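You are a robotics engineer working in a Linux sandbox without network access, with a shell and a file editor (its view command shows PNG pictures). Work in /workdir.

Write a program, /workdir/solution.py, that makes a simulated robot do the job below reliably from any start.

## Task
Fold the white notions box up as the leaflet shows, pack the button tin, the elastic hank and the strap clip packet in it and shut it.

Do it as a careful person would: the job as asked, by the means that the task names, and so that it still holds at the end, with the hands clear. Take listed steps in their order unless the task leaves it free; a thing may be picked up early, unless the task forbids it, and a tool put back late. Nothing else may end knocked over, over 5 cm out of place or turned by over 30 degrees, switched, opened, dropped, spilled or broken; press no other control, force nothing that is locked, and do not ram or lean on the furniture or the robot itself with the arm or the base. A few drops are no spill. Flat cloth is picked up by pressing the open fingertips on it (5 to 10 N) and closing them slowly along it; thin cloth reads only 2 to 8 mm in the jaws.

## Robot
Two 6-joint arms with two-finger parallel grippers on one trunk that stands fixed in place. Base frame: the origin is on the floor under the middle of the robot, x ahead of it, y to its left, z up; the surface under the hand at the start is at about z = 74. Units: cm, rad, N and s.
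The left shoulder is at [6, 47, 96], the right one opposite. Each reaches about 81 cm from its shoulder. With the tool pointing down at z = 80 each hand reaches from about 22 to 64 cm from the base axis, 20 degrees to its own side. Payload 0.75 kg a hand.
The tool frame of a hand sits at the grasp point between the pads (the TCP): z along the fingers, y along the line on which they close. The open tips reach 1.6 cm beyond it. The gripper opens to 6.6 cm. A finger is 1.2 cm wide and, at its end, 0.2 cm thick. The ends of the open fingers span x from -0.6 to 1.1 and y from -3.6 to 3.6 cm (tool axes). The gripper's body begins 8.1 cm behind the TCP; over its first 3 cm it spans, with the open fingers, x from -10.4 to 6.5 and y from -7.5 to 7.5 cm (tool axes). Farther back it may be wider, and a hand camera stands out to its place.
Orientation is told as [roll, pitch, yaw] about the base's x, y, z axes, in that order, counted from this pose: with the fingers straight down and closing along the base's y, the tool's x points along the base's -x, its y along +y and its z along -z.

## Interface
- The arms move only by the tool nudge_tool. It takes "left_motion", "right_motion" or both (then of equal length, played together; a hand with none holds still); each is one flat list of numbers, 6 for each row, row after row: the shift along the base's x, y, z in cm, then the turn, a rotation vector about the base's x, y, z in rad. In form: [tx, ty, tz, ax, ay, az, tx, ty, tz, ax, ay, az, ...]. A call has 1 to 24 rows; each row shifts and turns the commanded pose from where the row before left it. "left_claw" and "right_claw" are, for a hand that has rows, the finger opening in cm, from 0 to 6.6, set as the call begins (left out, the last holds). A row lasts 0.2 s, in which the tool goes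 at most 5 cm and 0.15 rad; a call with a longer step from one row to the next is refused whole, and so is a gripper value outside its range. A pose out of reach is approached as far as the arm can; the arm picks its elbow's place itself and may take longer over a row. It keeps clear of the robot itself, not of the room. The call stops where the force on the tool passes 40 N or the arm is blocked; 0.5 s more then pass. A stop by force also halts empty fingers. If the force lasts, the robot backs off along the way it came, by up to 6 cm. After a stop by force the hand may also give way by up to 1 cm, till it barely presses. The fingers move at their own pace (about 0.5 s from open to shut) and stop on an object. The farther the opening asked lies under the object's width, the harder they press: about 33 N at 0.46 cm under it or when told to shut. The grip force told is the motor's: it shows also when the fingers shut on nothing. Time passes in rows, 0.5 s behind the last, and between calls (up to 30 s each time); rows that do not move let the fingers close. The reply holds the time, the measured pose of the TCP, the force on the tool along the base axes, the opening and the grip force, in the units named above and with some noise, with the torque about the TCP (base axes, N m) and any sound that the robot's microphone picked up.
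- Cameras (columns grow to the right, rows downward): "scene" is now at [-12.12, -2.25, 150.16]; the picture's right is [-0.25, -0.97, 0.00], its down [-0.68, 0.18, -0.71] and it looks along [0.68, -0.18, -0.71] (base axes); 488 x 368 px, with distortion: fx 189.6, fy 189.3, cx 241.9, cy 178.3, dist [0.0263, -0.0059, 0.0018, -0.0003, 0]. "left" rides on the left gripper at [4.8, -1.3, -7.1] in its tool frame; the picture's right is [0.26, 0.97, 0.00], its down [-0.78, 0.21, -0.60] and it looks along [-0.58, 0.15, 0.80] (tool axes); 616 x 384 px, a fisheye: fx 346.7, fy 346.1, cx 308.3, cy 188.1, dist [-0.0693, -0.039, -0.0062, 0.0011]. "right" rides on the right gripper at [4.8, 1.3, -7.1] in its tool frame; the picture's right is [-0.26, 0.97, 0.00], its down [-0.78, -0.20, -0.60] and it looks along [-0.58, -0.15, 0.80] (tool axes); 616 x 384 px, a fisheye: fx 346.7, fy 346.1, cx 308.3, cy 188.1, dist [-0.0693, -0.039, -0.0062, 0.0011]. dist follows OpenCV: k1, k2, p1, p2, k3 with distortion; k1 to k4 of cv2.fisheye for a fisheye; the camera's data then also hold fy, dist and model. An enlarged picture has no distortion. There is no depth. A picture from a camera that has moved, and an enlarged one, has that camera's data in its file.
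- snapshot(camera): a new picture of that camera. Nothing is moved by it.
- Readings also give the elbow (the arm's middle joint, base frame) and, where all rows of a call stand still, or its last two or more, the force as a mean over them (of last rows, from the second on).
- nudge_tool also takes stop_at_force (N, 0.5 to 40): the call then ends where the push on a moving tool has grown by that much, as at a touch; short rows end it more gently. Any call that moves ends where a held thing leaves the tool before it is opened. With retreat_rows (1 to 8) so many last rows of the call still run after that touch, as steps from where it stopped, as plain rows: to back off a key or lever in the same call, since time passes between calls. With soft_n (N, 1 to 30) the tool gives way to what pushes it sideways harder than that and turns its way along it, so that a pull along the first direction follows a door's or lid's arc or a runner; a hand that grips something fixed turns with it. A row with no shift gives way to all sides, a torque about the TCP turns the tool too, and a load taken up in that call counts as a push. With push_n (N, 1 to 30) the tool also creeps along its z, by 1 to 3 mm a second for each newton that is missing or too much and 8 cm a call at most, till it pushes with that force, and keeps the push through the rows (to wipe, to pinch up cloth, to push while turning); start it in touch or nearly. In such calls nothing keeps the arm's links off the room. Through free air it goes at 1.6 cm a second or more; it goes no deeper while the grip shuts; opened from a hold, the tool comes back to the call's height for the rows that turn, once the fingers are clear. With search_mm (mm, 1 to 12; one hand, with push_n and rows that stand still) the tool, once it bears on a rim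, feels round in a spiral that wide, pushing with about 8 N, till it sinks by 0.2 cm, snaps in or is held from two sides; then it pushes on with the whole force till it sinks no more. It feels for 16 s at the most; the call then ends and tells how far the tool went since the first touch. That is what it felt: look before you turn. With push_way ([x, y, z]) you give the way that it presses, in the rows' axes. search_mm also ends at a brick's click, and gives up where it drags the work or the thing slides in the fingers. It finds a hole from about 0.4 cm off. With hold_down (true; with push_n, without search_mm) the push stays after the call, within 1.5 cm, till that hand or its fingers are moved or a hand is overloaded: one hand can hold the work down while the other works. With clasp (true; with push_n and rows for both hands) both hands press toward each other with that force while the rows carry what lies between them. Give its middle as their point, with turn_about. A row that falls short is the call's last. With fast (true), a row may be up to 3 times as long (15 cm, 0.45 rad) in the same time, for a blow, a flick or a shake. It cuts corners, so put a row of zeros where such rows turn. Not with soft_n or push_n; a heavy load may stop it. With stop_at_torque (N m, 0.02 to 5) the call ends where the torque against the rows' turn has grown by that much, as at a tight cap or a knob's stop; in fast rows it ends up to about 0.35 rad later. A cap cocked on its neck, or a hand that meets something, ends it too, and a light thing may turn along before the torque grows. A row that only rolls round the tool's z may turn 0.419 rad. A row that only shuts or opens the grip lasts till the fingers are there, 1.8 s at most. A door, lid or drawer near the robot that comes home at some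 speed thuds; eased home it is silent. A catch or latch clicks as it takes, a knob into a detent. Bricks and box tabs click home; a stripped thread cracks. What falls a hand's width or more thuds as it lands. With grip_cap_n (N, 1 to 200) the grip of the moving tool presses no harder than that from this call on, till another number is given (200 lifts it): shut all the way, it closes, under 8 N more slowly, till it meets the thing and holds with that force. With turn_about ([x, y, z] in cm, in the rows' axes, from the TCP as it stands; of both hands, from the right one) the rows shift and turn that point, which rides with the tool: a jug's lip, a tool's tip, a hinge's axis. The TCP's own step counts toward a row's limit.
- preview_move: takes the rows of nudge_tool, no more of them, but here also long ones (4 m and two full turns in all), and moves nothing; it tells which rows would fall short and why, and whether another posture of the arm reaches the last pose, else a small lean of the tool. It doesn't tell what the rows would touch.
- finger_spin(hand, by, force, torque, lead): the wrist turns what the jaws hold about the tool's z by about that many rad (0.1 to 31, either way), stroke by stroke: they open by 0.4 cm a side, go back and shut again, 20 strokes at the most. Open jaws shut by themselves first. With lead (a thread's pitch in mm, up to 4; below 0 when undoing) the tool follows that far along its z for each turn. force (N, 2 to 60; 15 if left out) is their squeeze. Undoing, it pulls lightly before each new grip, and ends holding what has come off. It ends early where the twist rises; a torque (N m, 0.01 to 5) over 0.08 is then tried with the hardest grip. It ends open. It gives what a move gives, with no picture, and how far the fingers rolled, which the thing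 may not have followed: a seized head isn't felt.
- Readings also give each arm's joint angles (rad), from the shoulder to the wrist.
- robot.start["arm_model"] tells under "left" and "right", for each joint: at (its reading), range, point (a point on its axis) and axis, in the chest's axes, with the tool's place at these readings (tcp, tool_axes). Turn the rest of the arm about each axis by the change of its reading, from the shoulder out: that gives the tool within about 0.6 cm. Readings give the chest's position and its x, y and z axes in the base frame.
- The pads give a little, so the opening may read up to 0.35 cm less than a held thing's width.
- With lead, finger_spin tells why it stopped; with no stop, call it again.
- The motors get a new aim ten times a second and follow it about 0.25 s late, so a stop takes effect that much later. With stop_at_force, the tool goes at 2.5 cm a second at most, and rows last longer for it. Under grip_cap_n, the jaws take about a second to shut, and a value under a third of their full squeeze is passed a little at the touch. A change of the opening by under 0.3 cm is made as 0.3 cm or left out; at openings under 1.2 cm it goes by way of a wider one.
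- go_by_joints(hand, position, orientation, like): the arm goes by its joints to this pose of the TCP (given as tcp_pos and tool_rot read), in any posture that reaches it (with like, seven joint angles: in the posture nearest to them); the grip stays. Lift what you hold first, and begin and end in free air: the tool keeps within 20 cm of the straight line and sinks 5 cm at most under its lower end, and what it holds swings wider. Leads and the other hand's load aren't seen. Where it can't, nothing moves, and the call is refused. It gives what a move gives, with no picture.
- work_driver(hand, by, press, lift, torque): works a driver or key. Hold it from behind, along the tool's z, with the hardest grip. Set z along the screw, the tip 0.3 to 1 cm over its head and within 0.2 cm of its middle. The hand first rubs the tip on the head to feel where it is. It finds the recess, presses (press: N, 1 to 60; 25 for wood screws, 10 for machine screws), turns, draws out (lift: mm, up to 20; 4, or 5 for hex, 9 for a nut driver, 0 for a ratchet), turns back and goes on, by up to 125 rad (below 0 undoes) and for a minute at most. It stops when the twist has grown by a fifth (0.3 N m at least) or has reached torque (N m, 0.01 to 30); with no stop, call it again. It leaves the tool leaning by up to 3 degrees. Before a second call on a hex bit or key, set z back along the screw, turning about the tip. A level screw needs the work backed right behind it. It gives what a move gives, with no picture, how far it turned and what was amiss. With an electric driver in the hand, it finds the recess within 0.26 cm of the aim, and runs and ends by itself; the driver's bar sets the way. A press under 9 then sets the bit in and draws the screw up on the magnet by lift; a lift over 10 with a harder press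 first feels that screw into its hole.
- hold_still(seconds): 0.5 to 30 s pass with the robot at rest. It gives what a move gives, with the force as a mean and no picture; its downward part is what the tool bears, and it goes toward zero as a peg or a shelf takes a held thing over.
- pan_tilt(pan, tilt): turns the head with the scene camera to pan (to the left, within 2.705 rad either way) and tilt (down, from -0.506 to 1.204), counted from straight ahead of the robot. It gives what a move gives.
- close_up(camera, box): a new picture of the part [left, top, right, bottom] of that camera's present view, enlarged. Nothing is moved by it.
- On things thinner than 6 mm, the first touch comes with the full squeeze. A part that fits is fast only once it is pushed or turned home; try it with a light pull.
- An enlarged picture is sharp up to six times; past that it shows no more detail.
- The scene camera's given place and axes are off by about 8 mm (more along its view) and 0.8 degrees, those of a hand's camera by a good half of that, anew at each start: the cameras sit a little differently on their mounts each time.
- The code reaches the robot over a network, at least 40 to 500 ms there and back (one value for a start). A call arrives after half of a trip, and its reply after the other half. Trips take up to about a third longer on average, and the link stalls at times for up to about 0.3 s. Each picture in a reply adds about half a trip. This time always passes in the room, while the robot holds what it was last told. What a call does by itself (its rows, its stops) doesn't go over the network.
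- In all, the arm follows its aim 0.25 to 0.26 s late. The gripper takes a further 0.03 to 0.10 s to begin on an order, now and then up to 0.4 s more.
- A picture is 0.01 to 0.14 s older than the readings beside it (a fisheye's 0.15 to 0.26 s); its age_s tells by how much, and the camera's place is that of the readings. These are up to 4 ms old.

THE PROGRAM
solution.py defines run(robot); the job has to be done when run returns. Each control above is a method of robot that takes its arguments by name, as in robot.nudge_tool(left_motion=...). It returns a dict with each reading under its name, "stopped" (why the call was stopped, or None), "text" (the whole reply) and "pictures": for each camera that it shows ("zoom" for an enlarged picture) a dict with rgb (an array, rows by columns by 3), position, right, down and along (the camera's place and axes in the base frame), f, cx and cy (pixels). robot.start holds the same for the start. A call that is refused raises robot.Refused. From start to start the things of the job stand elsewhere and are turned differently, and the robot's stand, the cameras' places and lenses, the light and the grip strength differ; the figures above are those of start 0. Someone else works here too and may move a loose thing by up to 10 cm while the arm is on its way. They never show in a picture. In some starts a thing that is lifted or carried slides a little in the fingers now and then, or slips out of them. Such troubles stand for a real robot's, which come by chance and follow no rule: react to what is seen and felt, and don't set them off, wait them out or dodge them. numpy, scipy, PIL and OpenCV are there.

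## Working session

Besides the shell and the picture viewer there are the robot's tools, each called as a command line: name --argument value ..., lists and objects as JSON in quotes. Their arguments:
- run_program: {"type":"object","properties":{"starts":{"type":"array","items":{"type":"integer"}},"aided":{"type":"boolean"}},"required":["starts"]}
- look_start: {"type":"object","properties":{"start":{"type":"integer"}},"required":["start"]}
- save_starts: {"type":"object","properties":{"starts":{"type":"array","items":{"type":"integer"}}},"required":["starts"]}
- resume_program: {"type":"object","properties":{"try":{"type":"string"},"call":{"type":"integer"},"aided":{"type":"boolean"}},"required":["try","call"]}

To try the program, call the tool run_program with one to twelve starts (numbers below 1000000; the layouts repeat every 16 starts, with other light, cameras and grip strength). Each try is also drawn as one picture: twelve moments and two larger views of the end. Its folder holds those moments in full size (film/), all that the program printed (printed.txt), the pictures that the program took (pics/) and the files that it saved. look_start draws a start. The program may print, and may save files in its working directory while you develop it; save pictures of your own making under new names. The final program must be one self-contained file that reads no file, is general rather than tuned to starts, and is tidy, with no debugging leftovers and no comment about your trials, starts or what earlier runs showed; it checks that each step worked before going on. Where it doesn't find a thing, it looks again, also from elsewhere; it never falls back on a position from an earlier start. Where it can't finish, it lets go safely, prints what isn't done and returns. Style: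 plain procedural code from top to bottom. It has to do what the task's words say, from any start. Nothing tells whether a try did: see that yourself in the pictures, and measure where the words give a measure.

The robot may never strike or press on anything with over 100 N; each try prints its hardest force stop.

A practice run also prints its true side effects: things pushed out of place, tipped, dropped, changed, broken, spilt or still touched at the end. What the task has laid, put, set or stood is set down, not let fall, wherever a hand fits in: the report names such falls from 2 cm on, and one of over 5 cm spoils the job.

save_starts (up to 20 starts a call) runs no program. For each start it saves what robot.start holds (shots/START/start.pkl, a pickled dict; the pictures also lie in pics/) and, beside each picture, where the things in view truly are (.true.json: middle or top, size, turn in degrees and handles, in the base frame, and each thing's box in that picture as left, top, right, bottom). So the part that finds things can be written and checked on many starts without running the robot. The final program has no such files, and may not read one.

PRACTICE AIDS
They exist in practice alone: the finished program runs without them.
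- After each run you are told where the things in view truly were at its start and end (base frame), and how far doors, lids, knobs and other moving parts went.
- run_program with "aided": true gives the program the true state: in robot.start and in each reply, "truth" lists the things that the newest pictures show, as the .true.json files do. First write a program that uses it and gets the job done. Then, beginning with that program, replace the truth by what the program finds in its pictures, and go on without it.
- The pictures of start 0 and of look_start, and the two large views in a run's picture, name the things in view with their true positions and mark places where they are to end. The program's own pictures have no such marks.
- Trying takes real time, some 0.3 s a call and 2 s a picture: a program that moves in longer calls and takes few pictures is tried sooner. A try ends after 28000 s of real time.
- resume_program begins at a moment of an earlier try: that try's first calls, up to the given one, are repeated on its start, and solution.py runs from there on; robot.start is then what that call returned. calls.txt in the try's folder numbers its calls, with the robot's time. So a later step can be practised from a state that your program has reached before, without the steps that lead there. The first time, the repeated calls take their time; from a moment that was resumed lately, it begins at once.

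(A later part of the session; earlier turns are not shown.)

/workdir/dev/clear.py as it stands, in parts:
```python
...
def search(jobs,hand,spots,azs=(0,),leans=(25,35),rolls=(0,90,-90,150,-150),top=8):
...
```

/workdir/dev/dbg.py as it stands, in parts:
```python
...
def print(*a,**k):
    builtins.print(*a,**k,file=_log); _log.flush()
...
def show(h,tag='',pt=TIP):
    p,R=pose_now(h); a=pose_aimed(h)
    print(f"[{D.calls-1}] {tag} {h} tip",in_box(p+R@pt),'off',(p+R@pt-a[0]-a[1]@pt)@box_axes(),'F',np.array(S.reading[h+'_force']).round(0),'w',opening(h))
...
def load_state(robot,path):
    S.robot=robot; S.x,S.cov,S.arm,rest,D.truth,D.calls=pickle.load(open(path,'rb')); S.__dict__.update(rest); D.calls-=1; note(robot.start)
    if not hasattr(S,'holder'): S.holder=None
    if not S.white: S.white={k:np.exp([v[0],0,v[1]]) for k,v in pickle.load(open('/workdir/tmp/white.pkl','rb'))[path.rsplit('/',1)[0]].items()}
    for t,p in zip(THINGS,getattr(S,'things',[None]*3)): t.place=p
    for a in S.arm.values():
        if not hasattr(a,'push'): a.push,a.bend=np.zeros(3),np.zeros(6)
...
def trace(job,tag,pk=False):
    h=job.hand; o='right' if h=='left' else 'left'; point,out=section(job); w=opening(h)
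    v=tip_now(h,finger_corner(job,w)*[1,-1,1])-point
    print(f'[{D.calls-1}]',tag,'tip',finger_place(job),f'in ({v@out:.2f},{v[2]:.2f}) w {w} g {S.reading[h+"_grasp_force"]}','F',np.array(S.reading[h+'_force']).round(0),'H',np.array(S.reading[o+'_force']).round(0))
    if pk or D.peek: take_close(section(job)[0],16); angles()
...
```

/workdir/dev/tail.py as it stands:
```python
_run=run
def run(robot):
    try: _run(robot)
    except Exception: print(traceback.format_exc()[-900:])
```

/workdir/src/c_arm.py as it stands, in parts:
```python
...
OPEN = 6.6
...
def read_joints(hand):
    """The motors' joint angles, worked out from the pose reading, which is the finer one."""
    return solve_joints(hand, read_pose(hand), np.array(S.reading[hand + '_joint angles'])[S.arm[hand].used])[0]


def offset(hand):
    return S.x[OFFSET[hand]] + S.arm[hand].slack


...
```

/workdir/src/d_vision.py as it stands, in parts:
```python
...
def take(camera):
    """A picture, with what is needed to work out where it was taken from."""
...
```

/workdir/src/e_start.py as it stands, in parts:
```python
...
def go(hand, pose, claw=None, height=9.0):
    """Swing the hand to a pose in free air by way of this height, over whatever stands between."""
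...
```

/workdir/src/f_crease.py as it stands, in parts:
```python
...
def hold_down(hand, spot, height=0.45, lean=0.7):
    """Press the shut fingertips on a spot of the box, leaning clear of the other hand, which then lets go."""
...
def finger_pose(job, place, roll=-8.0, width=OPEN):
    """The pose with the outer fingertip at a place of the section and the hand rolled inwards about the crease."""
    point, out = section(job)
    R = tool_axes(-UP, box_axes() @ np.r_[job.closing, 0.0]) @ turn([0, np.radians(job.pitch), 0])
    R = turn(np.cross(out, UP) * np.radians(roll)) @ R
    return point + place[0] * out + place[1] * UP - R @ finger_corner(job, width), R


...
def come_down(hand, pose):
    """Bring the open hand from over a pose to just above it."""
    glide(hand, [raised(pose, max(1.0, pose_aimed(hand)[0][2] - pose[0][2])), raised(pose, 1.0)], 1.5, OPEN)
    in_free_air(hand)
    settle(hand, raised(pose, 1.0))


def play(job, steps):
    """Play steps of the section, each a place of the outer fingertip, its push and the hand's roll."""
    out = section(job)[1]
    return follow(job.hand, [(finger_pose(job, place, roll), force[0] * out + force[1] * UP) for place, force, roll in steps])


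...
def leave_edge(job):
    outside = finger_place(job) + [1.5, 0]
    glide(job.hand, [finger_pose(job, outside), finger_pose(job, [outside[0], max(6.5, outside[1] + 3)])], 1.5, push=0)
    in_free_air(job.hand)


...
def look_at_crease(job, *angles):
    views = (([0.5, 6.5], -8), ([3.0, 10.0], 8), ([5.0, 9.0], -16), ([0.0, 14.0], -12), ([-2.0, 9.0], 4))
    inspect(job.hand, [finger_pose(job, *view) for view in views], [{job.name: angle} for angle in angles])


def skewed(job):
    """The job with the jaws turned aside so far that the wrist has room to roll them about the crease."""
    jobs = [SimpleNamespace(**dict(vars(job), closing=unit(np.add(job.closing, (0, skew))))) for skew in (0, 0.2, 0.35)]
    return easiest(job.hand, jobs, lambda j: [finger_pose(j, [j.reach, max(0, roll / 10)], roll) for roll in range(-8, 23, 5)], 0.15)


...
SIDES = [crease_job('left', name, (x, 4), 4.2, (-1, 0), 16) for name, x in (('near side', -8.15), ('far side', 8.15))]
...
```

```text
truly, at the start (base frame, cm): white notions box middle [42.9, -2.4, 74.1], turned 178.0 degrees; button tin middle [33.9, 27.8, 75.0], turned -95.0 degrees; white notions box inside top [42.9, -2.5, 74.3], turned 178.0 degrees; elastic hank middle [48.0, 32.0, 74.9], turned -64.0 degrees; strap clip packet middle [39.6, -43.8, 75.0], turned -92.0 degrees; white notions box right back ear middle [32.2, -12.7, 74.1], turned to 0.0 degrees (shut 90.0, open 0.0); white notions box right side middle [32.6, -2.0, 74.1], turned to 0.0 degrees (shut 90.0, open 0.0); white notions box back wall middle [42.4, -13.2, 74.1], turned to -0.0 degrees (shut 90.0, open 0.0); white notions box right lid wing middle [32.7, -23.4, 74.1], turned to 0.0 degrees (shut 90.0, open 0.0); white notions box lid middle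 [42.0, -23.5, 74.1], turned to 0.0 degrees (shut 90.0, open 0.0); white notions box right front ear middle [33.0, 9.1, 74.1], turned to -0.0 degrees (shut 90.0, open 0.0); white notions box inner wall middle [43.5, 13.4, 74.1], turned to 0.0 degrees (shut 90.0, open 0.0); white notions box wall top middle [43.4, 10.9, 74.1], turned to -0.0 degrees (shut 90.0, open 0.0); white notions box left back ear middle [52.7, -13.5, 74.1], turned to 0.0 degrees (shut 90.0, open 0.0); white notions box front wall middle [43.3, 8.5, 74.1], turned to -0.0 degrees (shut 90.0, open 0.0); white notions box left side middle [53.2, -2.8, 74.1], turned to 0.0 degrees (shut 90.0, open 0.0)
truly, at the end (base frame, cm): white notions box middle [38.4, 2.8, 74.1], turned -180.0 degrees; button tin middle [33.9, 27.8, 75.0], turned -95.0 degrees; white notions box inside top [38.4, 2.7, 74.3], turned -180.0 degrees; elastic hank middle [48.0, 32.0, 74.9], turned -64.0 degrees; strap clip packet middle [39.6, -43.8, 75.0], turned -92.0 degrees; white notions box lid flap middle [38.6, -28.1, 74.2], turned to 0.2 degrees (shut 90.0, open 0.0); white notions box right lid wing middle [29.1, -18.6, 74.2], turned to 0.2 degrees (shut 90.0, open 0.0); white notions box inner wall middle [38.3, 18.6, 74.2], turned to -0.0 degrees (shut 90.0, open 0.0); white notions box lid middle [38.5, -18.3, 74.1], turned to -0.0 degrees (shut 90.0, open 0.0); white notions box right front ear middle [28.0, 13.8, 74.2], turned to -0.0 degrees (shut 90.0, open 0.0); white notions box wall top middle [38.3, 16.2, 74.2], turned to 0.5 degrees (shut 90.0, open 0.0); white notions box front wall middle [38.3, 13.7, 74.2], turned to 0.2 degrees (shut 90.0, open 0.0); white notions box left lid wing middle [47.8, -18.5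, 74.2], turned to 0.1 degrees (shut 90.0, open 0.0); white notions box right back ear middle [28.1, -8.0, 74.2], turned to 0.2 degrees (shut 90.0, open 0.0); white notions box left front ear middle [48.6, 13.9, 74.2], turned to -0.0 degrees (shut 90.0, open 0.0); white notions box back wall middle [38.4, -8.0, 74.1], turned to 0.0 degrees (shut 90.0, open 0.0)
truly, parts that move: white notions box right back ear turns from 90 (shut) to 0 (open) degrees: 0 at the start, 0 to 0.2 on the way, 0.2 at the end; white notions box right side turns from 90 (shut) to 0 (open) degrees: 0 at the start, 0 to 0.3 on the way, 0.3 at the end; white notions box back wall turns from 90 (shut) to 0 (open) degrees: -0 at the start, -0.2 to 0.1 on the way, 0 at the end; white notions box right lid wing turns from 90 (shut) to 0 (open) degrees: 0 at the start, 0 to 0.2 on the way, 0.2 at the end; white notions box lid turns from 90 (shut) to 0 (open) degrees: 0 at the start, -0.1 to 0.1 on the way, -0 at the end; white notions box right front ear turns from 90 (shut) to 0 (open) degrees: -0 at the start, -0 to -0 on the way, -0 at the end; white notions box inner wall turns from 90 (shut) to 0 (open) degrees: 0 at the start, 0 to 0 on the way, -0 at the end; white notions box wall top turns from 90 (shut) to 0 (open) degrees: -0 at the start, -0 to 0.7 on the way, 0.5 at the end

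start 25: the program ran to its end; ended at 1078 s after 574 calls; force stops 6, the hardest at 40 N; side effects: none; picture: runs/087_start25/film.png
truly, at the start (base frame, cm): white notions box middle [46.0, 0.3, 74.1], turned -175.0 degrees; button tin middle [37.5, 26.2, 75.0], turned -77.0 degrees; white notions box inside top [46.0, 0.1, 74.3], turned -175.0 degrees; elastic hank middle [50.0, 26.6, 74.9], turned -110.0 degrees; strap clip packet middle [49.2, -43.3, 75.0], turned -127.0 degrees; white notions box right back ear middle [36.7, -11.3, 74.1], turned to 0.0 degrees (shut 90.0, open 0.0); white notions box right lid wing middle [38.6, -21.9, 74.1], turned to 0.0 degrees (shut 90.0, open 0.0); white notions box right side middle [35.7, -0.6, 74.1], turned to 0.0 degrees (shut 90.0, open 0.0); white notions box back wall middle [47.0, -10.5, 74.1], turned to -0.0 degrees (shut 90.0, open 0.0); white notions box lid middle [47.9, -20.8, 74.1], turned to 0.0 degrees (shut 90.0, open 0.0); white notions box inner wall middle [44.6, 16.0, 74.1], turned to 0.0 degrees (shut 90.0, open 0.0); white notions box right front ear middle [34.8, 10.4, 74.1], turned to -0.0 degrees (shut 90.0, open 0.0); white notions box wall top middle [44.8, 13.5, 74.1], turned to -0.0 degrees (shut 90.0, open 0.0); white notions box front wall middle [45.1, 11.1, 74.1], turned to -0.0 degrees (shut 90.0, open 0.0); white notions box lid flap middle [48.7, -30.6, 74.1], turned to 0.0 degrees (shut 90.0, open 0.0); white notions box left back ear middle [57.2, -9.5, 74.1], turned to 0.0 degrees (shut 90.0, open 0.0)
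truly, at the end (base frame, cm): white notions box middle [38.3, 5.4, 74.1], turned -179.0 degrees; button tin middle [34.7, 8.7, 75.3], turned -78.0 degrees; white notions box inside top [38.3, 5.3, 74.3], turned -179.0 degrees; elastic hank middle [41.5, 7.1, 75.2], turned -87.0 degrees; strap clip packet middle [35.5, 1.3, 75.3], turned -179.0 degrees; white notions box wall top middle [38.1, 13.8, 78.5], turned to 80.8 degrees (shut 90.0, open 0.0); white notions box front wall middle [38.1, 14.1, 76.3], turned to 89.4 degrees (shut 90.0, open 0.0); white notions box inner wall middle [38.1, 13.4, 76.4], turned to 98.2 degrees (shut 90.0, open 0.0); white notions box lid flap middle [38.1, 13.0, 76.1], turned to 84.5 degrees (shut 90.0, open 0.0); white notions box left front ear middle [43.6, 13.9, 76.3], turned to 89.5 degrees (shut 90.0, open 0.0); white notions box right side middle [30.1, 5.3, 76.3], turned to 89.6 degrees (shut 90.0, open 0.0); white notions box right lid wing middle [30.6, 4.8, 76.5], turned to 89.6 degrees (shut 90.0, open 0.0); white notions box lid middle [38.3, 4.7, 78.1], turned to 95.1 degrees (shut 90.0, open 0.0); white notions box right back ear middle [32.7, -3.0, 76.3], turned to 89.4 degrees (shut 90.0, open 0.0); white notions box back wall middle [38.4, -3.3, 76.3], turned to 87.2 degrees (shut 90.0, open 0.0); white notions box left side middle [46.4, 5.6, 76.3], turned to 89.6 degrees (shut 90.0, open 0.0)
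truly, parts that move: white notions box right back ear turns from 90 (shut) to 0 (open) degrees: 0 at the start, -26.4 to 142.1 on the way, 89.4 at the end; white notions box right lid wing turns from 90 (shut) to 0 (open) degrees: 0 at the start, 0 to 172 on the way, 89.6 at the end; white notions box right side turns from 90 (shut) to 0 (open) degrees: 0 at the start, 0 to 145.5 on the way, 89.6 at the end; white notions box back wall turns from 90 (shut) to 0 (open) degrees: -0 at the start, -0.3 to 90.6 on the way, 87.2 at the end; white notions box lid turns from 90 (shut) to 0 (open) degrees: 0 at the start, -0.4 to 95.2 on the way, 95.1 at the end; white notions box inner wall turns from 90 (shut) to 0 (open) degrees: 0 at the start, 0 to 109.7 on the way, 98.2 at the end; white notions box right front ear turns from 90 (shut) to 0 (open) degrees: -0 at the start, -26.4 to 141.7 on the way, 89.5 at the end; white notions box wall top turns from 90 (shut) to 0 (open) degrees: -0 at the start, -0 to 97 on the way, 80.8 at the end

start 26: the program ran to its end; ended at 1061 s after 502 calls; force stops 2, the hardest at 40 N; side effects: none; picture: runs/087_start26/film.png
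truly, at the start (base frame, cm): white notions box middle [40.4, 8.4, 74.1], turned 180.0 degrees; button tin middle [33.7, 36.0, 75.0], turned -88.0 degrees; white notions box inside top [40.4, 8.3, 74.3], turned 180.0 degrees; elastic hank middle [44.0, 38.2, 74.9], turned -96.0 degrees; strap clip packet middle [42.7, -33.1, 75.0], turned -77.0 degrees; white notions box right back ear middle [30.1, -2.3, 74.1], turned to 0.0 degrees (shut 90.0, open 0.0); white notions box back wall middle [40.4, -2.4, 74.1], turned to -0.0 degrees (shut 90.0, open 0.0); white notions box right lid wing middle [31.0, -13.0, 74.1], turned to 0.0 degrees (shut 90.0, open 0.0); white notions box lid middle [40.4, -12.7, 74.1], turned to 0.0 degrees (shut 90.0, open 0.0); white notions box inner wall middle [40.4, 24.2, 74.1], turned to 0.0 degrees (shut 90.0, open 0.0); white notions box right side middle [30.1, 8.5, 74.1], turned to 0.0 degrees (shut 90.0, open 0.0); white notions box wall top middle [40.4, 21.8, 74.1], turned to -0.0 degrees (shut 90.0, open 0.0); white notions box left lid wing middle [49.7, -13.0, 74.1], turned to 0.0 degrees (shut 90.0, open 0.0); white notions box left back ear middle [50.7, -2.3, 74.1], turned to 0.0 degrees (shut 90.0, open 0.0); white notions box right front ear middle [30.1, 19.5, 74.1], turned to -0.0 degrees (shut 90.0, open 0.0); white notions box lid flap middle [40.4, -22.5, 74.1], turned to 0.0 degrees (shut 90.0, open 0.0)
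truly, at the end (base frame, cm): white notions box middle [38.5, 4.3, 74.1], turned 177.0 degrees; button tin middle [35.4, 7.6, 75.3], turned -99.0 degrees; white notions box inside top [38.5, 4.2, 74.3], turned 177.0 degrees; elastic hank middle [42.1, 6.0, 75.2], turned -92.0 degrees; strap clip packet middle [35.8, 0.7, 75.3], turned -3.0 degrees; white notions box wall top middle [38.9, 12.7, 78.5], turned to 80.7 degrees (shut 90.0, open 0.0); white notions box front wall middle [38.9, 13.0, 76.3], turned to 89.4 degrees (shut 90.0, open 0.0); white notions box inner wall middle [38.9, 12.3, 76.4], turned to 98.2 degrees (shut 90.0, open 0.0); white notions box lid flap middle [38.9, 12.0, 76.1], turned to 88.4 degrees (shut 90.0, open 0.0); white notions box right side middle [30.4, 4.7, 76.3], turned to 89.9 degrees (shut 90.0, open 0.0); white notions box right lid wing middle [30.8, 4.5, 76.5], turned to 90.7 degrees (shut 90.0, open 0.0); white notions box lid middle [38.5, 3.9, 78.1], turned to 92.0 degrees (shut 90.0, open 0.0); white notions box right back ear middle [32.4, -3.7, 76.3], turned to 89.8 degrees (shut 90.0, open 0.0); white notions box back wall middle [38.1, -4.3, 76.3], turned to 90.3 degrees (shut 90.0, open 0.0); white notions box left back ear middle [43.8, -4.3, 76.3], turned to 89.8 degrees (shut 90.0, open 0.0); white notions box left lid wing middle [46.1, 3.7, 76.5], turned to 94.1 degrees (shut 90.0, open 0.0)
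truly, parts that move: white notions box right back ear turns from 90 (shut) to 0 (open) degrees: 0 at the start, -76.6 to 145.3 on the way, 89.8 at the end; white notions box back wall turns from 90 (shut) to 0 (open) degrees: -0 at the start, -0.3 to 90.6 on the way, 90.3 at the end; white notions box right lid wing turns from 90 (shut) to 0 (open) degrees: 0 at the start, 0 to 172 on the way, 90.7 at the end; white notions box lid turns from 90 (shut) to 0 (open) degrees: 0 at the start, -0.3 to 92 on the way, 92 at the end; white notions box inner wall turns from 90 (shut) to 0 (open) degrees: 0 at the start, -0.7 to 109.6 on the way, 98.2 at the end; white notions box right side turns from 90 (shut) to 0 (open) degrees: 0 at the start, 0 to 160 on the way, 89.9 at the end; white notions box wall top turns from 90 (shut) to 0 (open) degrees: -0 at the start, -0 to 98 on the way, 80.7 at the end; white notions box left lid wing turns from 90 (shut) to 0 (open) degrees: 0 at the start, 0 to 172 on the way, 94.1 at the end

start 30: the program ran to its end; ended at 1198 s after 541 calls; force stops 6, the hardest at 40 N; side effects: none; picture: runs/087_start30/film.png
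truly, at the start (base frame, cm): white notions box middle [37.5, 8.5, 74.1], turned 175.0 degrees; button tin middle [29.7, 42.0, 75.0], turned -74.0 degrees; white notions box inside top [37.5, 8.3, 74.3], turned 175.0 degrees; elastic hank middle [41.6, 38.8, 74.9], turned -51.0 degrees; strap clip packet middle [39.6, -33.4, 75.0], turned -87.0 degrees; white notions box back wall middle [36.6, -2.3, 74.1], turned to -0.0 degrees (shut 90.0, open 0.0); white notions box inner wall middle [38.8, 24.2, 74.1], turned to 0.0 degrees (shut 90.0, open 0.0); white notions box wall top middle [38.6, 21.7, 74.1], turned to -0.0 degrees (shut 90.0, open 0.0); white notions box right back ear middle [26.4, -1.4, 74.1], turned to 0.0 degrees (shut 90.0, open 0.0); white notions box lid middle [35.7, -12.6, 74.1], turned to 0.0 degrees (shut 90.0, open 0.0); white notions box front wall middle [38.4, 19.3, 74.1], turned to -0.0 degrees (shut 90.0, open 0.0); white notions box left back ear middle [46.9, -3.1, 74.1], turned to 0.0 degrees (shut 90.0, open 0.0); white notions box right lid wing middle [26.4, -12.1, 74.1], turned to 0.0 degrees (shut 90.0, open 0.0); white notions box left front ear middle [48.7, 18.6, 74.1], turned to -0.0 degrees (shut 90.0, open 0.0); white notions box left lid wing middle [45.0, -13.7, 74.1], turned to 0.0 degrees (shut 90.0, open 0.0); white notions box right side middle [27.2, 9.3, 74.1], turned to 0.0 degrees (shut 90.0, open 0.0)
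truly, at the end (base frame, cm): white notions box middle [39.3, 4.1, 74.1], turned 172.0 degrees; button tin middle [36.8, 7.4, 75.3], turned -30.0 degrees; white notions box inside top [39.3, 3.9, 74.3], turned 172.0 degrees; elastic hank middle [43.1, 5.3, 75.2], turned 80.0 degrees; white notions box wall top middle [40.5, 12.4, 78.5], turned to 81.9 degrees (shut 90.0, open 0.0); white notions box front wall middle [40.5, 12.7, 76.3], turned to 89.4 degrees (shut 90.0, open 0.0); white notions box inner wall middle [40.4, 12.0, 76.4], turned to 97.1 degrees (shut 90.0, open 0.0); white notions box lid flap middle [40.4, 11.6, 76.5], turned to 85.9 degrees (shut 90.0, open 0.0); white notions box left front ear middle [45.9, 11.6, 76.3], turned to 89.5 degrees (shut 90.0, open 0.0); white notions box right side middle [31.2, 5.2, 76.3], turned to 90.0 degrees (shut 90.0, open 0.0); white notions box right lid wing middle [31.6, 4.7, 76.7], turned to 89.8 degrees (shut 90.0, open 0.0); white notions box lid middle [39.2, 3.4, 78.3], turned to 93.7 degrees (shut 90.0, open 0.0); white notions box right back ear middle [32.5, -3.4, 76.3], turned to 89.3 degrees (shut 90.0, open 0.0); white notions box back wall middle [38.1, -4.6, 76.3], turned to 87.2 degrees (shut 90.0, open 0.0); white notions box left back ear middle [43.8, -5.0, 76.3], turned to 89.3 degrees (shut 90.0, open 0.0); white notions box left lid wing middle [46.6, 2.6, 76.7], turned to 99.9 degrees (shut 90.0, open 0.0)
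truly, parts that move: white notions box back wall turns from 90 (shut) to 0 (open) degrees: -0 at the start, -0.3 to 90.6 on the way, 87.2 at the end; white notions box inner wall turns from 90 (shut) to 0 (open) degrees: 0 at the start, -0.8 to 110.4 on the way, 97.1 at the end; white notions box wall top turns from 90 (shut) to 0 (open) degrees: -0 at the start, -0 to 97.6 on the way, 81.9 at the end; white notions box right back ear turns from 90 (shut) to 0 (open) degrees: 0 at the start, -72.5 to 143.6 on the way, 89.3 at the end; white notions box lid turns from 90 (shut) to 0 (open) degrees: 0 at the start, -0.4 to 93.7 on the way, 93.7 at the end; white notions box front wall turns from 90 (shut) to 0 (open) degrees: -0 at the start, -0.1 to 90.6 on the way, 89.4 at the end; white notions box left back ear turns from 90 (shut) to 0 (open) degrees: 0 at the start, -29.5 to 146 on the way, 89.3 at the end; white notions box right lid wing turns from 90 (shut) to 0 (open) degrees: 0 at the start, 0 to 158.1 on the way, 89.8 at the end
```

```bash
cd /workdir; cp solution.py tmp/sol_087.py; python3 sum.py 12 | cut -c1-600; grep -h STOP runs/087_*/log.txt | sed 's/.*@//' | sort | uniq -c | sort -rn
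```

```text
087_start5 t=1203 poor=17 slide_box@29 cel sides@66 !40 <<Again: the left hand does not reach [49.7  7.1 85.4]>> slide_box@149 sides@150 ears@163 !stopped_in_row_24_(rig !stopped_in_row_24_(rig set_sides@246 front@283 {click, click} wings@326 <<Again: the box has been moved>> slide_box@378 wings@395 pack@455 cbl cel csr shut_lid@516 end@577
     [578] END FS=89? NS=90 FFE=90 NFE=90? FBE=91 NBE=89 FW=89 WT=80 IW=99 BW=88 lid=94 fwing=100? nwing=90 flap=86 | box [39.0, 4.4] -2 
087_start13 t=1233 poor=16 slide_box@29 cbl cel sides@82 !40 !40 !40 !40 !40 !40 !40 !40 !40 <<Again: the far side does not stay folded>> slide_box@201 sides@211 !40 ears@260 set_sides@322 front@368 !stopped_in_row_3_(left {click, click} wings@409 <<Again: the box has been moved>> slide_box@445 wings@462 !40 pack@543 cbl cel csr shut_lid@603 end@665
     [666] END FS=89? NS=90 FFE=90 NFE=90 FBE=90? NBE=89 FW=89 WT=83 IW=96 BW=87 lid=94 fwing=98? nwing=90 flap=86 | box [39.5, 3.5] -9 
087_start15 t=1062 poor=19 slide_box@29 sides@46 !40 ears@124 set_sides@187 front@222 !stopped_in_row_3_(left {click, click} wings@263 pack@374 cbl cel csr shut_lid@431 end@493
     [494] END FS=89? NS=90 FFE=90? NFE=90? FBE=90 NBE=90 FW=89 WT=81 IW=98 BW=90 lid=92 fwing=99? nwing=91 flap=88 | box [40.1, 3.1] -10 
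087_start16 t=1323 poor=12 slide_box@29 sides@39 !40 !40 !40 !40 !40 !40 !40 !40 !40 <<Again: the far side does not stay folded>> slide_box@183 sides@184 !40 !40 !40 !40 !40 !40 <<Again: the far side does not stay folded>> slide_box@286 sides@287 ears@300 set_sides@365 front@400 {click, click} wings@444 <<Again: the box has been moved>> slide_box@481 wings@498 <<Again: the box has been moved>> slide_box@569 wings@586 pack@627 cbl cel csr shut_lid@685 end@747
     [748] END FS=89? NS=90 FFE=90 NFE=90? FBE=90? NBE=89 FW=89 WT=83 IW=96 BW=87 lid=93 fwing=101? nwing=89 flap=86 | box [38.3, 4.6] -3 
087_start17 t=1385 poor=84 slide_box@29 cbl cel sides@87 ears@156 set_sides@219 front@253 !stopped_in_row_3_(left {click, click} wings@294 !40 <<Again: the far wing is not to be seen>> slide_box@373 wings@391 !40 <<Again: the box has been moved>> slide_box@456 wings@481 pack@593 cbl cel cel cel cel cel csr shut_lid@708 end@772
     [773] END FS=89? NS=90 FFE=90 NFE=90? FBE=90? NBE=89 FW=89 WT=84 IW=96 BW=87 lid=93 fwing=103? nwing=90 flap=86 | box [39.0, 5.1] -2 
087_start19 t=999 poor=34 slide_box@29 csr sides@64 ears@131 set_sides@198 front@239 !stopped_in_row_3_(left {click, click} wings@283 !40 !44 pack@396 cbl cel csr shut_lid@462 end@528
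     [529] END FS=89? NS=90 FFE=90 NFE=90? FBE=90? NBE=89 FW=89 WT=80 IW=98 BW=87 lid=92 fwing=94 nwing=90 flap=87 | box [36.9, 4.4] 1 
087_start20 t=1040 poor=17 slide_box@29 csr !stopped_in_row_6_(righ csr sides@78 !40 ears@142 set_sides@211 front@248 !stopped_in_row_3_(left {click, click} wings@289 <<Again: the box has been moved>> slide_box@339 wings@356 pack@423 cbl cel csr shut_lid@480 end@544
     [545] END FS=90? NS=90 FFE=90? NFE=90 FBE=89 NBE=89 FW=89 WT=84 IW=95 BW=87 lid=93 fwing=96? nwing=90 flap=86 | box [38.8, 4.0] -4 
087_start22 t=1279 poor=11 slide_box@29 cbl sides@63 ears@148 set_sides@219 front@261 !stopped_in_row_3_(left {click, click} wings@303 <<Again: the box has been moved>> slide_box@353 wings@370 <<Again: the box has been moved>> slide_box@418 wings@435 pack@485 cbl cel csr shut_lid@543 end@605
     [606] END FS=89? NS=89 FFE=90? NFE=90 FBE=90 NBE=90 FW=89 WT=81 IW=98 BW=90 lid=92 fwing=99? nwing=90 flap=88 | box [39.3, 4.5] -6 
087_start24 t=488 poor=0 slide_box@29 sides@39 !40 !47 !40 !40 !40 !46 !40 !48 !40 <<Again: the near side does not stay folded>> slide_box@127 sides@137 !40 !40 !40 !40 !40 !40 !51 !40 !46 <<Again: the near side does not stay folded>> slide_box@224 sides@225 !40 !40 !40 !50 !40 !40 !40 !40 !50 <<Stopped, as the near side does not stay folded. Not done: fold the side walls up, turn the>> end@312
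     [313] END | box [38.4, 2.8] 0 
087_start25 t=1073 poor=31 slide_box@29 cbl cel sides@83 !40 !40 !40 !40 ears@173 set_sides@236 front@270 !40 !40 {click, click} wings@329 pack@418 cbl cel csr cel shut_lid@507 end@573
     [574] END FS=89? NS=90 FFE=90 NFE=90 FBE=90? NBE=89 FW=89 WT=81 IW=98 BW=87 lid=95 fwing=94? nwing=90 flap=84 | box [38.3, 5.4] 1 
087_start26 t=1055 poor=16 slide_box@29 csr sides@56 !40 ears@127 set_sides@193 front@229 {click, click} wings@271 !40 pack@370 cbl cel csr csr shut_lid@441 end@501
     [502] END FS=89? NS=90 FFE=90 NFE=90? FBE=90 NBE=90 FW=89 WT=81 IW=98 BW=90 lid=92 fwing=94? nwing=91 flap=88 | box [38.5, 4.3] -3 
087_start30 t=1191 poor=7 slide_box@29 csr sides@59 !40 !40 !40 !40 !40 !40 ears@173 set_sides@236 front@269 {click, click} wings@310 pack@420 cbl cel csr shut_lid@480 end@540
     [541] END FS=89? NS=90 FFE=90 NFE=90 FBE=90? NBE=89 FW=89 WT=82 IW=97 BW=87 lid=94 fwing=100? nwing=90 flap=86 | box [39.3, 4.1] -8 
     42  fold_sides:1241 crease:1223 pinch_edge_up:1132 push_against_holder:1113
     19  crease:1223 pinch_edge_up:1123 meet_edge:1100
      6  fold_front:1399 roll_over:1360
      3  fold_wings_and_flap:1660 crease:1226 sweep:1180
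      3  fold_sides:1241 crease:1223 pinch_edge_up:1135
      2  fold_sides:1241 crease:1223 pinch_edge_up:1137 push_against_holder:1113
      2  fold_front:1392 lift_edge:1150 meet_edge:1100
      2  fold_ears:1303 fold_ear:1291 turn_ear:1268
      1  slide_box:959 clear_the_way:1625 carry:1583
      1  fold_wings_and_flap:1661 crease:1223 pinch_edge_up:1132 push_against_holder:1113
      1  fold_wings_and_flap:1660 crease:1223 pinch_edge_up:1135
      1  fold_wings_and_flap:1660 crease:1223 pinch_edge_up:1132 push_against_holder:1113
```

```bash
cd /workdir; grep -A28 "=== fold_sides" runs/087_start24/log.txt | head -40 | cut -c1-220; echo; sed -n '40,60p' runs/087_start24/calls.txt | cut -c1-260
```

```text
=== fold_sides at call 39 t 66
[47] fit  left share 0.99 n 162 sur 1.4 place [38.41  2.98] 0.5 
[47]  true  | box [38.7, 2.9] 1 
   STOP stopped in row 7 (left hand): the force on the tool passed its limit at 40 N (the readings are from  @ crease:1223 pinch_edge_up:1123 meet_edge:1100
[54] fit  left share 0.99 n 162 sur 0.7 place [38.39  3.01] 0.6 
[54]  true  | box [38.7, 2.9] 1 
   STOP stopped in row 3 (left hand): the force on the tool passed its limit at 47 N (the readings are from  @ fold_sides:1241 crease:1223 pinch_edge_up:1132 push_against_holder:1113
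[63] fit  left share 0.99 n 162 sur 0.6 place [38.35  3.02] 0.6 
[63]  true  | box [38.7, 2.9] 1 
   STOP stopped in row 7 (left hand): the force on the tool passed its limit at 40 N (the readings are from  @ crease:1223 pinch_edge_up:1123 meet_edge:1100
[70] fit  left share 0.99 n 161 sur 0.7 place [38.38  3.05] 0.6 
[70]  true  | box [38.7, 2.9] 1 
   STOP stopped in row 7 (left hand): the force on the tool passed its limit at 40 N (the readings are from  @ crease:1223 pinch_edge_up:1123 meet_edge:1100
[77] fit  left share 0.99 n 161 sur 0.6 place [38.36  3.06] 0.5 
[77]  true  | box [38.7, 2.9] 1 
   STOP stopped in row 5 (left hand): the force on the tool passed its limit at 40 N (the readings are from  @ fold_sides:1241 crease:1223 pinch_edge_up:1132 push_against_holder:1113
[86] fit  left share 1.00 n 162 sur 0.8 place [38.34  3.03] 0.6 
[86]  true  | box [38.7, 2.9] 1 
   STOP stopped in row 3 (left hand): the force on the tool passed its limit at 46 N (the readings are from  @ fold_sides:1241 crease:1223 pinch_edge_up:1132 push_against_holder:1113
[96] fit  left share 0.99 n 161 sur 0.5 place [38.35  3.04] 0.6 
[96]  true  | box [38.7, 2.9] 1 
   STOP stopped in row 7 (left hand): the force on the tool passed its limit at 40 N (the readings are from  @ crease:1223 pinch_edge_up:1123 meet_edge:1100
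[103] fit  left share 0.99 n 162 sur 0.5 place [38.36  3.06] 0.7 
[103]  true  | box [38.7, 2.9] 1 
   STOP stopped in row 3 (left hand): the force on the tool passed its limit at 48 N (the readings are from  @ fold_sides:1241 crease:1223 pinch_edge_up:1132 push_against_holder:1113
[111] fit  left share 0.99 n 162 sur 0.5 place [38.34  3.14] 0.6 
[111]  true  | box [38.7, 2.9] 1 
   STOP stopped in row 7 (left hand): the force on the tool passed its limit at 40 N (the readings are from  @ crease:1223 pinch_edge_up:1123 meet_edge:1100
[118] fit  left share 0.99 n 161 sur 0.6 place [38.38  3.13] 0.6 
--
=== fold_sides at call 137 t 218
[145] fit  left share 0.99 n 162 sur 1.0 place [37.84  3.29] 0.2 
[145]  true  | box [38.2, 3.1] 1 
   STOP stopped in row 7 (left hand): the force on the tool passed its limit at 40 N (the readings are from  @ crease:1223 pinch_edge_up:1123 meet_edge:1100
[155] fit  left share 0.99 n 162 sur 0.4 place [37.79  3.3 ] 0.1 
[155]  true  | box [38.2, 3.1] 1 
   STOP stopped in row 7 (left hand): the force on the tool passed its limit at 40 N (the readings are from  @ crease:1223 pinch_edge_up:1123 meet_edge:1100
[162] fit  left share 0.99 n 162 sur 0.5 place [37.85  3.28] 0.1 
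[162]  true  | box [38.2, 3.1] 1 
   STOP stopped in row 7 (left hand): the force on the tool passed its limit at 40 N (the readings are from  @ crease:1223 pinch_edge_up:1123 meet_edge:1100

40 69.5 s nudge_tool
41 71.2 s nudge_tool
42 72.6 s nudge_tool
43 74.2 s nudge_tool
44 78.1 s nudge_tool
45 79.3 s nudge_tool
46 80.3 s nudge_tool
47 80.7 s snapshot
48 83.3 s nudge_tool
49 85.7 s nudge_tool
50 86.7 s nudge_tool
51 87.7 s nudge_tool
52 89.8 s nudge_tool
53 91.2 s nudge_tool
54 91.5 s snapshot
55 94.2 s nudge_tool
56 95.2 s nudge_tool
57 97.4 s nudge_tool
58 98.7 s nudge_tool
59 99.8 s nudge_tool
60 100.8 s nudge_tool
```

```bash
cd /workdir; for s in 5 20 22 16; do echo "== $s"; awk '/=== fold_wings/{f=1} /=== pack/{f=0} f' runs/087_start$s/log.txt | grep -E "true|Again|STOP|===" | sed -E 's/FS=[0-9]+\?? NS=[0-9]+\?? FFE=[0-9]+\?? NFE=[0-9]+\?? FBE=[0-9]+\?? NBE=[0-9]+\?? FW=[0-9]+\?? WT=[0-9]+\?? IW=[0-9]+\?? //' | cut -c1-110; done
```

```text
== 5
=== fold_wings_and_flap at call 326 t 688
[334]  true | box [40.3, 3.1] 4 
[343]  true nwing=17 | box [40.0, 3.3] 5 
[352]  true nwing=46 | box [39.4, 3.5] 10 
[363]  true nwing=96 | box [39.4, 3.4] 11 
[363]  true nwing=96 | box [39.4, 3.4] 11 
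[365]  true nwing=96 | box [39.4, 3.4] 11 
[369]  true nwing=96 | box [39.4, 3.4] 11 
Again: the box has been moved
[378]  true nwing=96 | box [39.5, 3.5] 11 
=== slide_box at call 378 t 798
[380]  true nwing=96 | box [39.5, 3.5] 11 
[385]  true nwing=96 | box [39.0, 3.2] 6 
[387]  true nwing=96 | box [39.0, 3.2] 6 
[392]  true nwing=96 | box [38.6, 3.3] 3 
   true button tin [-4.04 24.24] -81.0 75.0 0 believed [-4.02 24.16]
   true elastic hank [ 9.89 26.32] -88.0 74.9 0 believed [ 9.93 26.3 ]
   true strap clip packet [  4.18 -44.48] -66.0 75.0 0 believed [  4.29 -44.14]
=== fold_wings_and_flap at call 395 t 834
[403]  true nwing=96 | box [38.6, 3.3] 3 
[405]  true nwing=96 | box [38.6, 3.3] 3 
[409]  true nwing=96 | box [38.5, 3.3] 3 
[418]  true fwing=19 nwing=96 | box [38.9, 3.7] 0 
[427]  true fwing=101 nwing=96 | box [39.2, 3.6] -3 
[432]  true fwing=101 nwing=96 | box [39.2, 3.6] -3 
[441]  true fwing=101 nwing=96 flap=17 | box [39.2, 3.6] -3 
[450]  true fwing=101 nwing=96 flap=75 | box [39.3, 3.6] -3 
== 20
=== fold_wings_and_flap at call 289 t 561
[298]  true | box [39.0, 2.9] 1 
[307]  true nwing=22 | box [38.8, 3.1] 2 
[315]  true nwing=42 | box [38.1, 3.5] 9 
[323]  true nwing=86 | box [37.5, 3.5] 12 
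[330]  true nwing=86 | box [37.5, 3.5] 12 
[330]  true nwing=86 | box [37.5, 3.5] 12 
Again: the box has been moved
[339]  true nwing=86 | box [37.6, 3.6] 12 
=== slide_box at call 339 t 659
[341]  true nwing=86 | box [37.6, 3.6] 12 
[346]  true nwing=86 | box [38.2, 3.0] 5 
[348]  true nwing=86 | box [38.2, 3.0] 5 
[353]  true nwing=86 | box [38.6, 3.0] 2 
   true button tin [ 0.06 36.12] -83.0 75.0 0 believed [ 0.08 35.78]
   true elastic hank [11.58 33.52] -89.0 74.9 0 believed [11.48 33.31]
   true strap clip packet [  7.62 -39.69] -115.0 75.0 0 believed [  7.7  -39.37]
=== fold_wings_and_flap at call 356 t 687
[364]  true nwing=86 | box [38.6, 3.0] 2 
[374]  true nwing=96 | box [38.6, 3.0] 2 
[374]  true nwing=96 | box [38.6, 3.0] 2 
[379]  true nwing=96 | box [38.6, 3.1] 2 
[388]  true fwing=18 nwing=96 | box [38.8, 3.0] 0 
[396]  true fwing=96 nwing=96 | box [39.2, 2.9] -3 
[401]  true fwing=96 nwing=96 | box [39.2, 2.9] -3 
[410]  true fwing=96 nwing=96 flap=18 | box [39.2, 2.9] -3 
[418]  true fwing=96 nwing=96 flap=75 | box [39.2, 3.0] -3 
== 22
=== fold_wings_and_flap at call 303 t 659
[311]  true | box [38.2, 2.8] 2 
[320]  true nwing=14 | box [37.8, 3.0] 4 
[328]  true nwing=42 | box [37.4, 3.4] 9 
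[336]  true nwing=93 | box [37.0, 3.4] 13 
[340]  true nwing=93 | box [37.0, 3.4] 13 
[344]  true nwing=93 | box [37.0, 3.4] 13 
Again: the box has been moved
[353]  true nwing=93 | box [37.0, 3.4] 13 
=== slide_box at call 353 t 766
[355]  true nwing=93 | box [37.0, 3.4] 13 
[360]  true nwing=93 | box [37.9, 3.0] 5 
[362]  true nwing=93 | box [37.9, 3.0] 5 
[367]  true nwing=93 | box [38.4, 3.1] 2 
   true button tin [-4.73 25.08] -104.0 75.0 0 believed [-4.85 25.  ]
   true elastic hank [ 8.8  25.61] -68.0 74.9 0 believed [ 8.73 25.36]
   true strap clip packet [  1.61 -42.78] -101.0 75.0 0 believed [  1.6  -42.67]
=== fold_wings_and_flap at call 370 t 800
[378]  true nwing=93 | box [38.4, 3.2] 2 
[383]  true nwing=93 | box [38.4, 3.2] 2 
[393]  true fwing=8 nwing=93 | box [38.8, 3.3] 0 
[401]  true fwing=36 nwing=93 | box [40.0, 2.6] -11 
[409]  true fwing=48 nwing=92 | box [40.6, 2.2] -16 
Again: the box has been moved
[418]  true fwing=48 nwing=92 | box [40.6, 2.2] -16 
=== slide_box at call 418 t 904
[420]  true fwing=48 nwing=92 | box [40.6, 2.2] -16 
[425]  true fwing=48 nwing=92 | box [40.0, 3.5] -7 
[427]  true fwing=48 nwing=92 | box [40.0, 3.5] -7 
[432]  true fwing=48 nwing=92 | box [39.3, 3.6] -3 
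   true button tin [-7.77 24.03] -104.0 75.0 0 believed [-7.88 24.05]
   true elastic hank [ 5.66 25.73] -68.0 74.9 0 believed [ 5.61 25.59]
   true strap clip packet [  4.46 -43.03] -101.0 75.0 0 believed [  4.44 -42.8 ]
=== fold_wings_and_flap at call 435 t 938
[443]  true fwing=48 nwing=92 | box [39.3, 3.6] -3 
[448]  true fwing=48 nwing=92 | box [39.3, 3.6] -3 
[456]  true fwing=99 nwing=92 | box [39.6, 3.5] -6 
[461]  true fwing=99 nwing=92 | box [39.6, 3.5] -6 
[472]  true fwing=99 nwing=92 flap=14 | box [39.6, 3.6] -6 
[480]  true fwing=99 nwing=92 flap=72 | box [39.6, 3.7] -6 
== 16
=== fold_wings_and_flap at call 444 t 755
[452]  true | box [37.4, 2.6] 1 
[463]  true nwing=13 | box [37.0, 2.7] 3 
[472]  true nwing=39 | box [36.2, 3.2] 11 
Again: the box has been moved
[481]  true nwing=39 | box [36.2, 3.3] 11 
=== slide_box at call 481 t 822
[483]  true nwing=39 | box [36.2, 3.3] 11 
[488]  true nwing=39 | box [37.4, 2.6] 5 
[490]  true nwing=39 | box [37.4, 2.6] 5 
[495]  true nwing=39 | box [37.6, 2.8] 2 
   true button tin [-7.27 26.87] -63.0 75.0 0 believed [-6.97 26.84]
   true elastic hank [ 2.47 27.73] -125.0 74.9 0 believed [ 2.82 27.85]
   true strap clip packet [ -0.34 -41.31] -89.0 75.0 0 believed [ -0.72 -41.06]
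=== fold_wings_and_flap at call 498 t 849
[507]  true nwing=39 | box [37.6, 2.8] 2 
[515]  true nwing=93 | box [37.2, 3.0] 5 
[520]  true nwing=93 | box [37.2, 3.0] 5 
[530]  true fwing=12 nwing=92 | box [37.5, 3.1] 3 
[539]  true fwing=46 nwing=92 | box [38.1, 2.7] -4 
[547]  true fwing=56 nwing=92 | box [38.8, 2.3] -9 
[555]  true fwing=101 nwing=92 | box [39.1, 2.2] -11 
[560]  true fwing=101 nwing=92 | box [39.2, 2.2] -11 
Again: the box has been moved
[569]  true fwing=101 nwing=92 | box [39.2, 2.2] -11 
=== slide_box at call 569 t 1004
[571]  true fwing=101 nwing=92 | box [39.2, 2.2] -11 
[576]  true fwing=101 nwing=92 | box [39.1, 3.3] -5 
[578]  true fwing=101 nwing=92 | box [39.1, 3.3] -5 
[583]  true fwing=101 nwing=92 | box [38.7, 3.2] -2 
   true button tin [-10.21  25.86] -63.0 75.0 0 believed [-10.27  25.64]
   true elastic hank [-0.56 27.4 ] -125.0 74.9 0 believed [-0.6  27.48]
   true strap clip packet [  1.46 -41.67] -89.0 75.0 0 believed [  1.72 -41.48]
=== fold_wings_and_flap at call 586 t 1030
[594]  true fwing=101 nwing=92 | box [38.7, 3.3] -2 
[596]  true fwing=101 nwing=92 | box [38.7, 3.3] -2 
[600]  true fwing=101 nwing=92 | box [38.7, 3.3] -2 
[605]  true fwing=101 nwing=92 | box [38.7, 3.3] -2 
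[614]  true fwing=101 nwing=92 flap=8 | box [38.6, 3.4] -2 
[622]  true fwing=101 nwing=92 flap=75 | box [38.6, 3.6] -2 
```

```bash
cd /workdir; cat > dev/wings.py <<'EOF'
import sys,glob,re
for d in sorted(glob.glob(f'/workdir/runs/{sys.argv[1]}_*'),key=lambda s:int(s.split('start')[1])):
    on=False;out=[];prev=None
    for l in open(d+'/log.txt'):
        if l.startswith('=== '): on='wings' in l; out+=['|'] if on else []
        if on and ' true' in l and '| box' in l:
            g=lambda k:(re.search(' '+k+r'=(-?\d+)',l) or [0,0])[1]
            s=f"{g('nwing')}/{g('fwing')}/{g('flap')}y{l.split(']')[-1].strip()}"
            if s!=prev: out.append(s)
            prev=s
        if on and 'STOP' in l: out.append('!')
    print(d.split('_')[-1],' '.join(out))
EOF
python3 dev/wings.py 076; echo; python3 dev/wings.py 087; ls runs/087_start24/*.pkl | grep -v fit_;  ls runs/087_start16/*.pkl | grep -v fit_; ls tmp/sol_*
```

```text
start2 | 0/0/0y1 0/0/0y2 | | 6/0/0y2 24/0/0y2
start3 | 0/0/0y1 9/0/0y1 27/0/0y2 94/0/0y5 94/22/0y5 94/96/0y2 94/96/18y2 94/96/81y2
start4 | 0/0/0y-1 20/0/0y-1 89/0/0y3 102/0/0y3 102/19/0y2 102/103/0y0 102/103/20y0 102/103/77y0
start5 
start6 | 0/0/0y0 17/0/0y0 96/0/0y2 96/2/0y2 96/0/0y1 96/22/0y1 96/100/0y-2 96/100/20y-2 96/100/78y-2
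start7 | 0/0/0y3 9/0/0y4 42/0/0y8 99/0/0y8 99/8/0y8 98/49/0y3 98/68/0y-2 ! 98/95/0y-3 98/94/0y-3 98/94/19y-3 98/94/76y-3
start8 | 0/0/0y0 20/0/0y0 94/0/0y2 93/19/0y1 93/102/0y0 93/102/19y0 93/102/76y0
start9 | 0/0/0y1 21/0/0y1 95/0/0y2 95/0/0y1 95/2/0y1 95/21/0y1 95/102/0y-1 95/102/20y-1 95/102/74y-1
start11 | 0/0/0y1 18/0/0y1 93/0/0y2 93/5/0y2 93/23/0y2 93/100/0y-1 93/100/19y0 93/100/75y-1
start12 | 0/0/0y-1 2/0/0y-1 19/0/0y0 97/0/0y1 97/3/0y0 97/22/0y0 | 97/103/0y-1 97/103/19y-1 97/103/75y-1
start13 | 0/0/0y8 | 0/0/0y2 20/0/0y2 97/0/0y3 97/0/0y0 97/7/0y0 97/54/0y-5 97/99/0y-7 97/99/20y-7 97/99/74y-7
start14 | 0/0/0y-1 18/0/0y-1 96/0/0y0 96/8/0y0 96/47/0y-6 96/99/0y-9 96/104/0y-10 96/104/19y-10 96/104/74y-10

start5 | 0/0/0y4 17/0/0y5 46/0/0y10 96/0/0y11 | 96/0/0y3 96/19/0y0 96/101/0y-3 96/101/17y-3 96/101/75y-3
start13 | 0/0/0y8 13/0/0y9 82/0/0y11 | 81/0/0y3 97/0/0y3 ! 97/10/0y2 97/45/0y-6 97/98/0y-9 97/98/15y-9 97/98/71y-9
start15 | 0/0/0y1 21/0/0y3 86/0/0y6 103/0/0y6 103/18/0y5 103/45/0y-1 103/49/0y-8 103/99/0y-10 103/99/12y-10 103/99/74y-10
start16 | 0/0/0y1 13/0/0y3 39/0/0y11 | 39/0/0y2 93/0/0y5 92/12/0y3 92/46/0y-4 92/56/0y-9 92/101/0y-11 | 92/101/0y-2 92/101/8y-2 92/101/75y-2
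start17 | 0/0/0y3 14/0/0y5 43/0/0y11 ! 42/0/0y-4 | 42/0/0y0 99/0/0y1 ! 99/0/0y-3 99/10/0y-6 99/65/0y-10 | 99/65/0y-2 99/103/0y-2 99/103/11y-2 99/103/76y-2
start19 | 0/0/0y4 22/0/0y5 94/0/0y8 102/0/0y8 102/17/0y7 102/70/0y2 ! 102/94/0y1 ! 102/94/17y1 102/94/78y1
start20 | 0/0/0y1 22/0/0y2 42/0/0y9 86/0/0y12 | 86/0/0y2 96/0/0y2 96/18/0y0 96/96/0y-3 96/96/18y-3 96/96/75y-3
start22 | 0/0/0y2 14/0/0y4 42/0/0y9 93/0/0y13 | 93/0/0y2 93/8/0y0 93/36/0y-11 92/48/0y-16 | 92/48/0y-3 92/99/0y-6 92/99/14y-6 92/99/72y-6
start24 
start25 | 0/0/0y4 18/0/0y5 90/0/0y8 103/0/0y8 103/17/0y6 103/94/0y3 103/94/17y4 103/94/76y4
start26 | 0/0/0y1 17/0/0y3 88/0/0y5 103/0/0y5 103/17/0y3 103/62/0y-2 ! 103/94/0y-4 103/94/17y-3 103/94/73y-3
start30 | 0/0/0y0 17/0/0y1 42/0/0y6 94/0/0y7 94/17/0y5 94/46/0y-1 94/57/0y-6 94/100/0y-8 94/100/17y-8 94/100/75y-8
runs/087_start24/fold_sides_137.pkl
runs/087_start24/fold_sides_225.pkl
runs/087_start24/fold_sides_39.pkl
runs/087_start24/slide_box_127.pkl
runs/087_start24/slide_box_224.pkl
runs/087_start24/slide_box_29.pkl
runs/087_start16/fold_ears_300.pkl
runs/087_start16/fold_front_400.pkl
runs/087_start16/fold_sides_184.pkl
runs/087_start16/fold_sides_287.pkl
runs/087_start16/fold_sides_39.pkl
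runs/087_start16/fold_wings_and_flap_444.pkl
runs/087_start16/fold_wings_and_flap_498.pkl
runs/087_start16/fold_wings_and_flap_586.pkl
runs/087_start16/pack_things_627.pkl
runs/087_start16/set_sides_upright_365.pkl
runs/087_start16/shut_lid_685.pkl
runs/087_start16/slide_box_183.pkl
runs/087_start16/slide_box_286.pkl
runs/087_start16/slide_box_29.pkl
runs/087_start16/slide_box_481.pkl
runs/087_start16/slide_box_569.pkl
tmp/sol_087.py
```

```bash
cd /workdir; cat dev/e202.py; cat build.sh; cat last.sh
```

```text
D.F=15; D.cap=20; D.P=22
JOBS=[(('right',(0,-4)),SIDES[0]),(('right',(0,-4)),SIDES[1])]+[(('left',(0,-14),0.45,0.85),crease_job('right',*a)) for a in (('near wing', (-7.7, -23), 3.45, (1, 0)),('far wing', (7.7, -23), 3.45, (1, 0)),('flap', (0, LID_END), 3.32, (0, 1)))]
def tests():
    for hold,job in JOBS:
        if S.holder and S.holder!=hold[0]: park(hold[0]); let_up()
        hold_down(*hold)
        job=skewed(job); print('##',job.name,job.closing)
        go(job.hand, finger_pose(job, [0.5, 6.5]), OPEN)
        look_at_crease(job, 0)
        pinch_edge_up(job)
        look_at_crease(job, 12, 0, 25)
def run(robot):
    load_state(robot,'/workdir/runs/076_start5/fold_sides_46.pkl')
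    D.peek=False
    tests()
#!/bin/bash
cd /workdir; cat src/*.py dev/dbg.py $1 dev/tail.py > solution.py; python3 -m py_compile solution.py
#!/bin/bash
cd /workdir; cat $(ls -d runs/*|tail -1)/log.txt | awk '/^\[[0-9]+\]  .*\| box/ {sub(/^\[[0-9]+\] */,""); printf " >> %s", $0; next} {printf "\n%s", $0}' | sed 's/  */ /g; s/\[ /[/g; s/ \]/]/g; s/\. / /g; s/\.\]/]/g' | cut -c1-${1:-200}; echo
```

```bash
cd /workdir; cat > dev/e205.py <<'EOF'
def probe(job):
    job=skewed(job); print('##',job.name,job.closing)
    go(job.hand, finger_pose(job, [0.5, 6.5]), OPEN)
    look_at_crease(job, 0)
    hand=job.hand; place=np.array([job.reach,0.0]); outside=place+[0.6,0]; z=np.zeros(2)
    come_down(hand, finger_pose(job, outside, -6)); trace(job,'above'); show(hand)
    print(np.round(read_joints(hand),2), np.degrees(offset(hand)))
    for h in (0.7,0.5,0.3,0.15,0.0):
        play(job,[(outside+[0,h],z,-6)]*2); trace(job,f'h{h}')
    for f in (2,5):
        play(job,[(outside,np.array([0,-f]),-6)]*2); trace(job,f'f{f}')
    for t in (0.5,1):
        play(job,[(outside+t*(place-outside),np.array([-7*t,-5]),-6)]*2); trace(job,f't{t}')
    take(hand)
    leave_edge(job)
def run(robot):
    load_state(robot,'/workdir/runs/087_start24/fold_sides_39.pkl')
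    hold_down('right',(0,-4)); show('right','holder')
    for j in SIDES: probe(j)
EOF
./build.sh dev/e205.py
```

```text
(no output)
```

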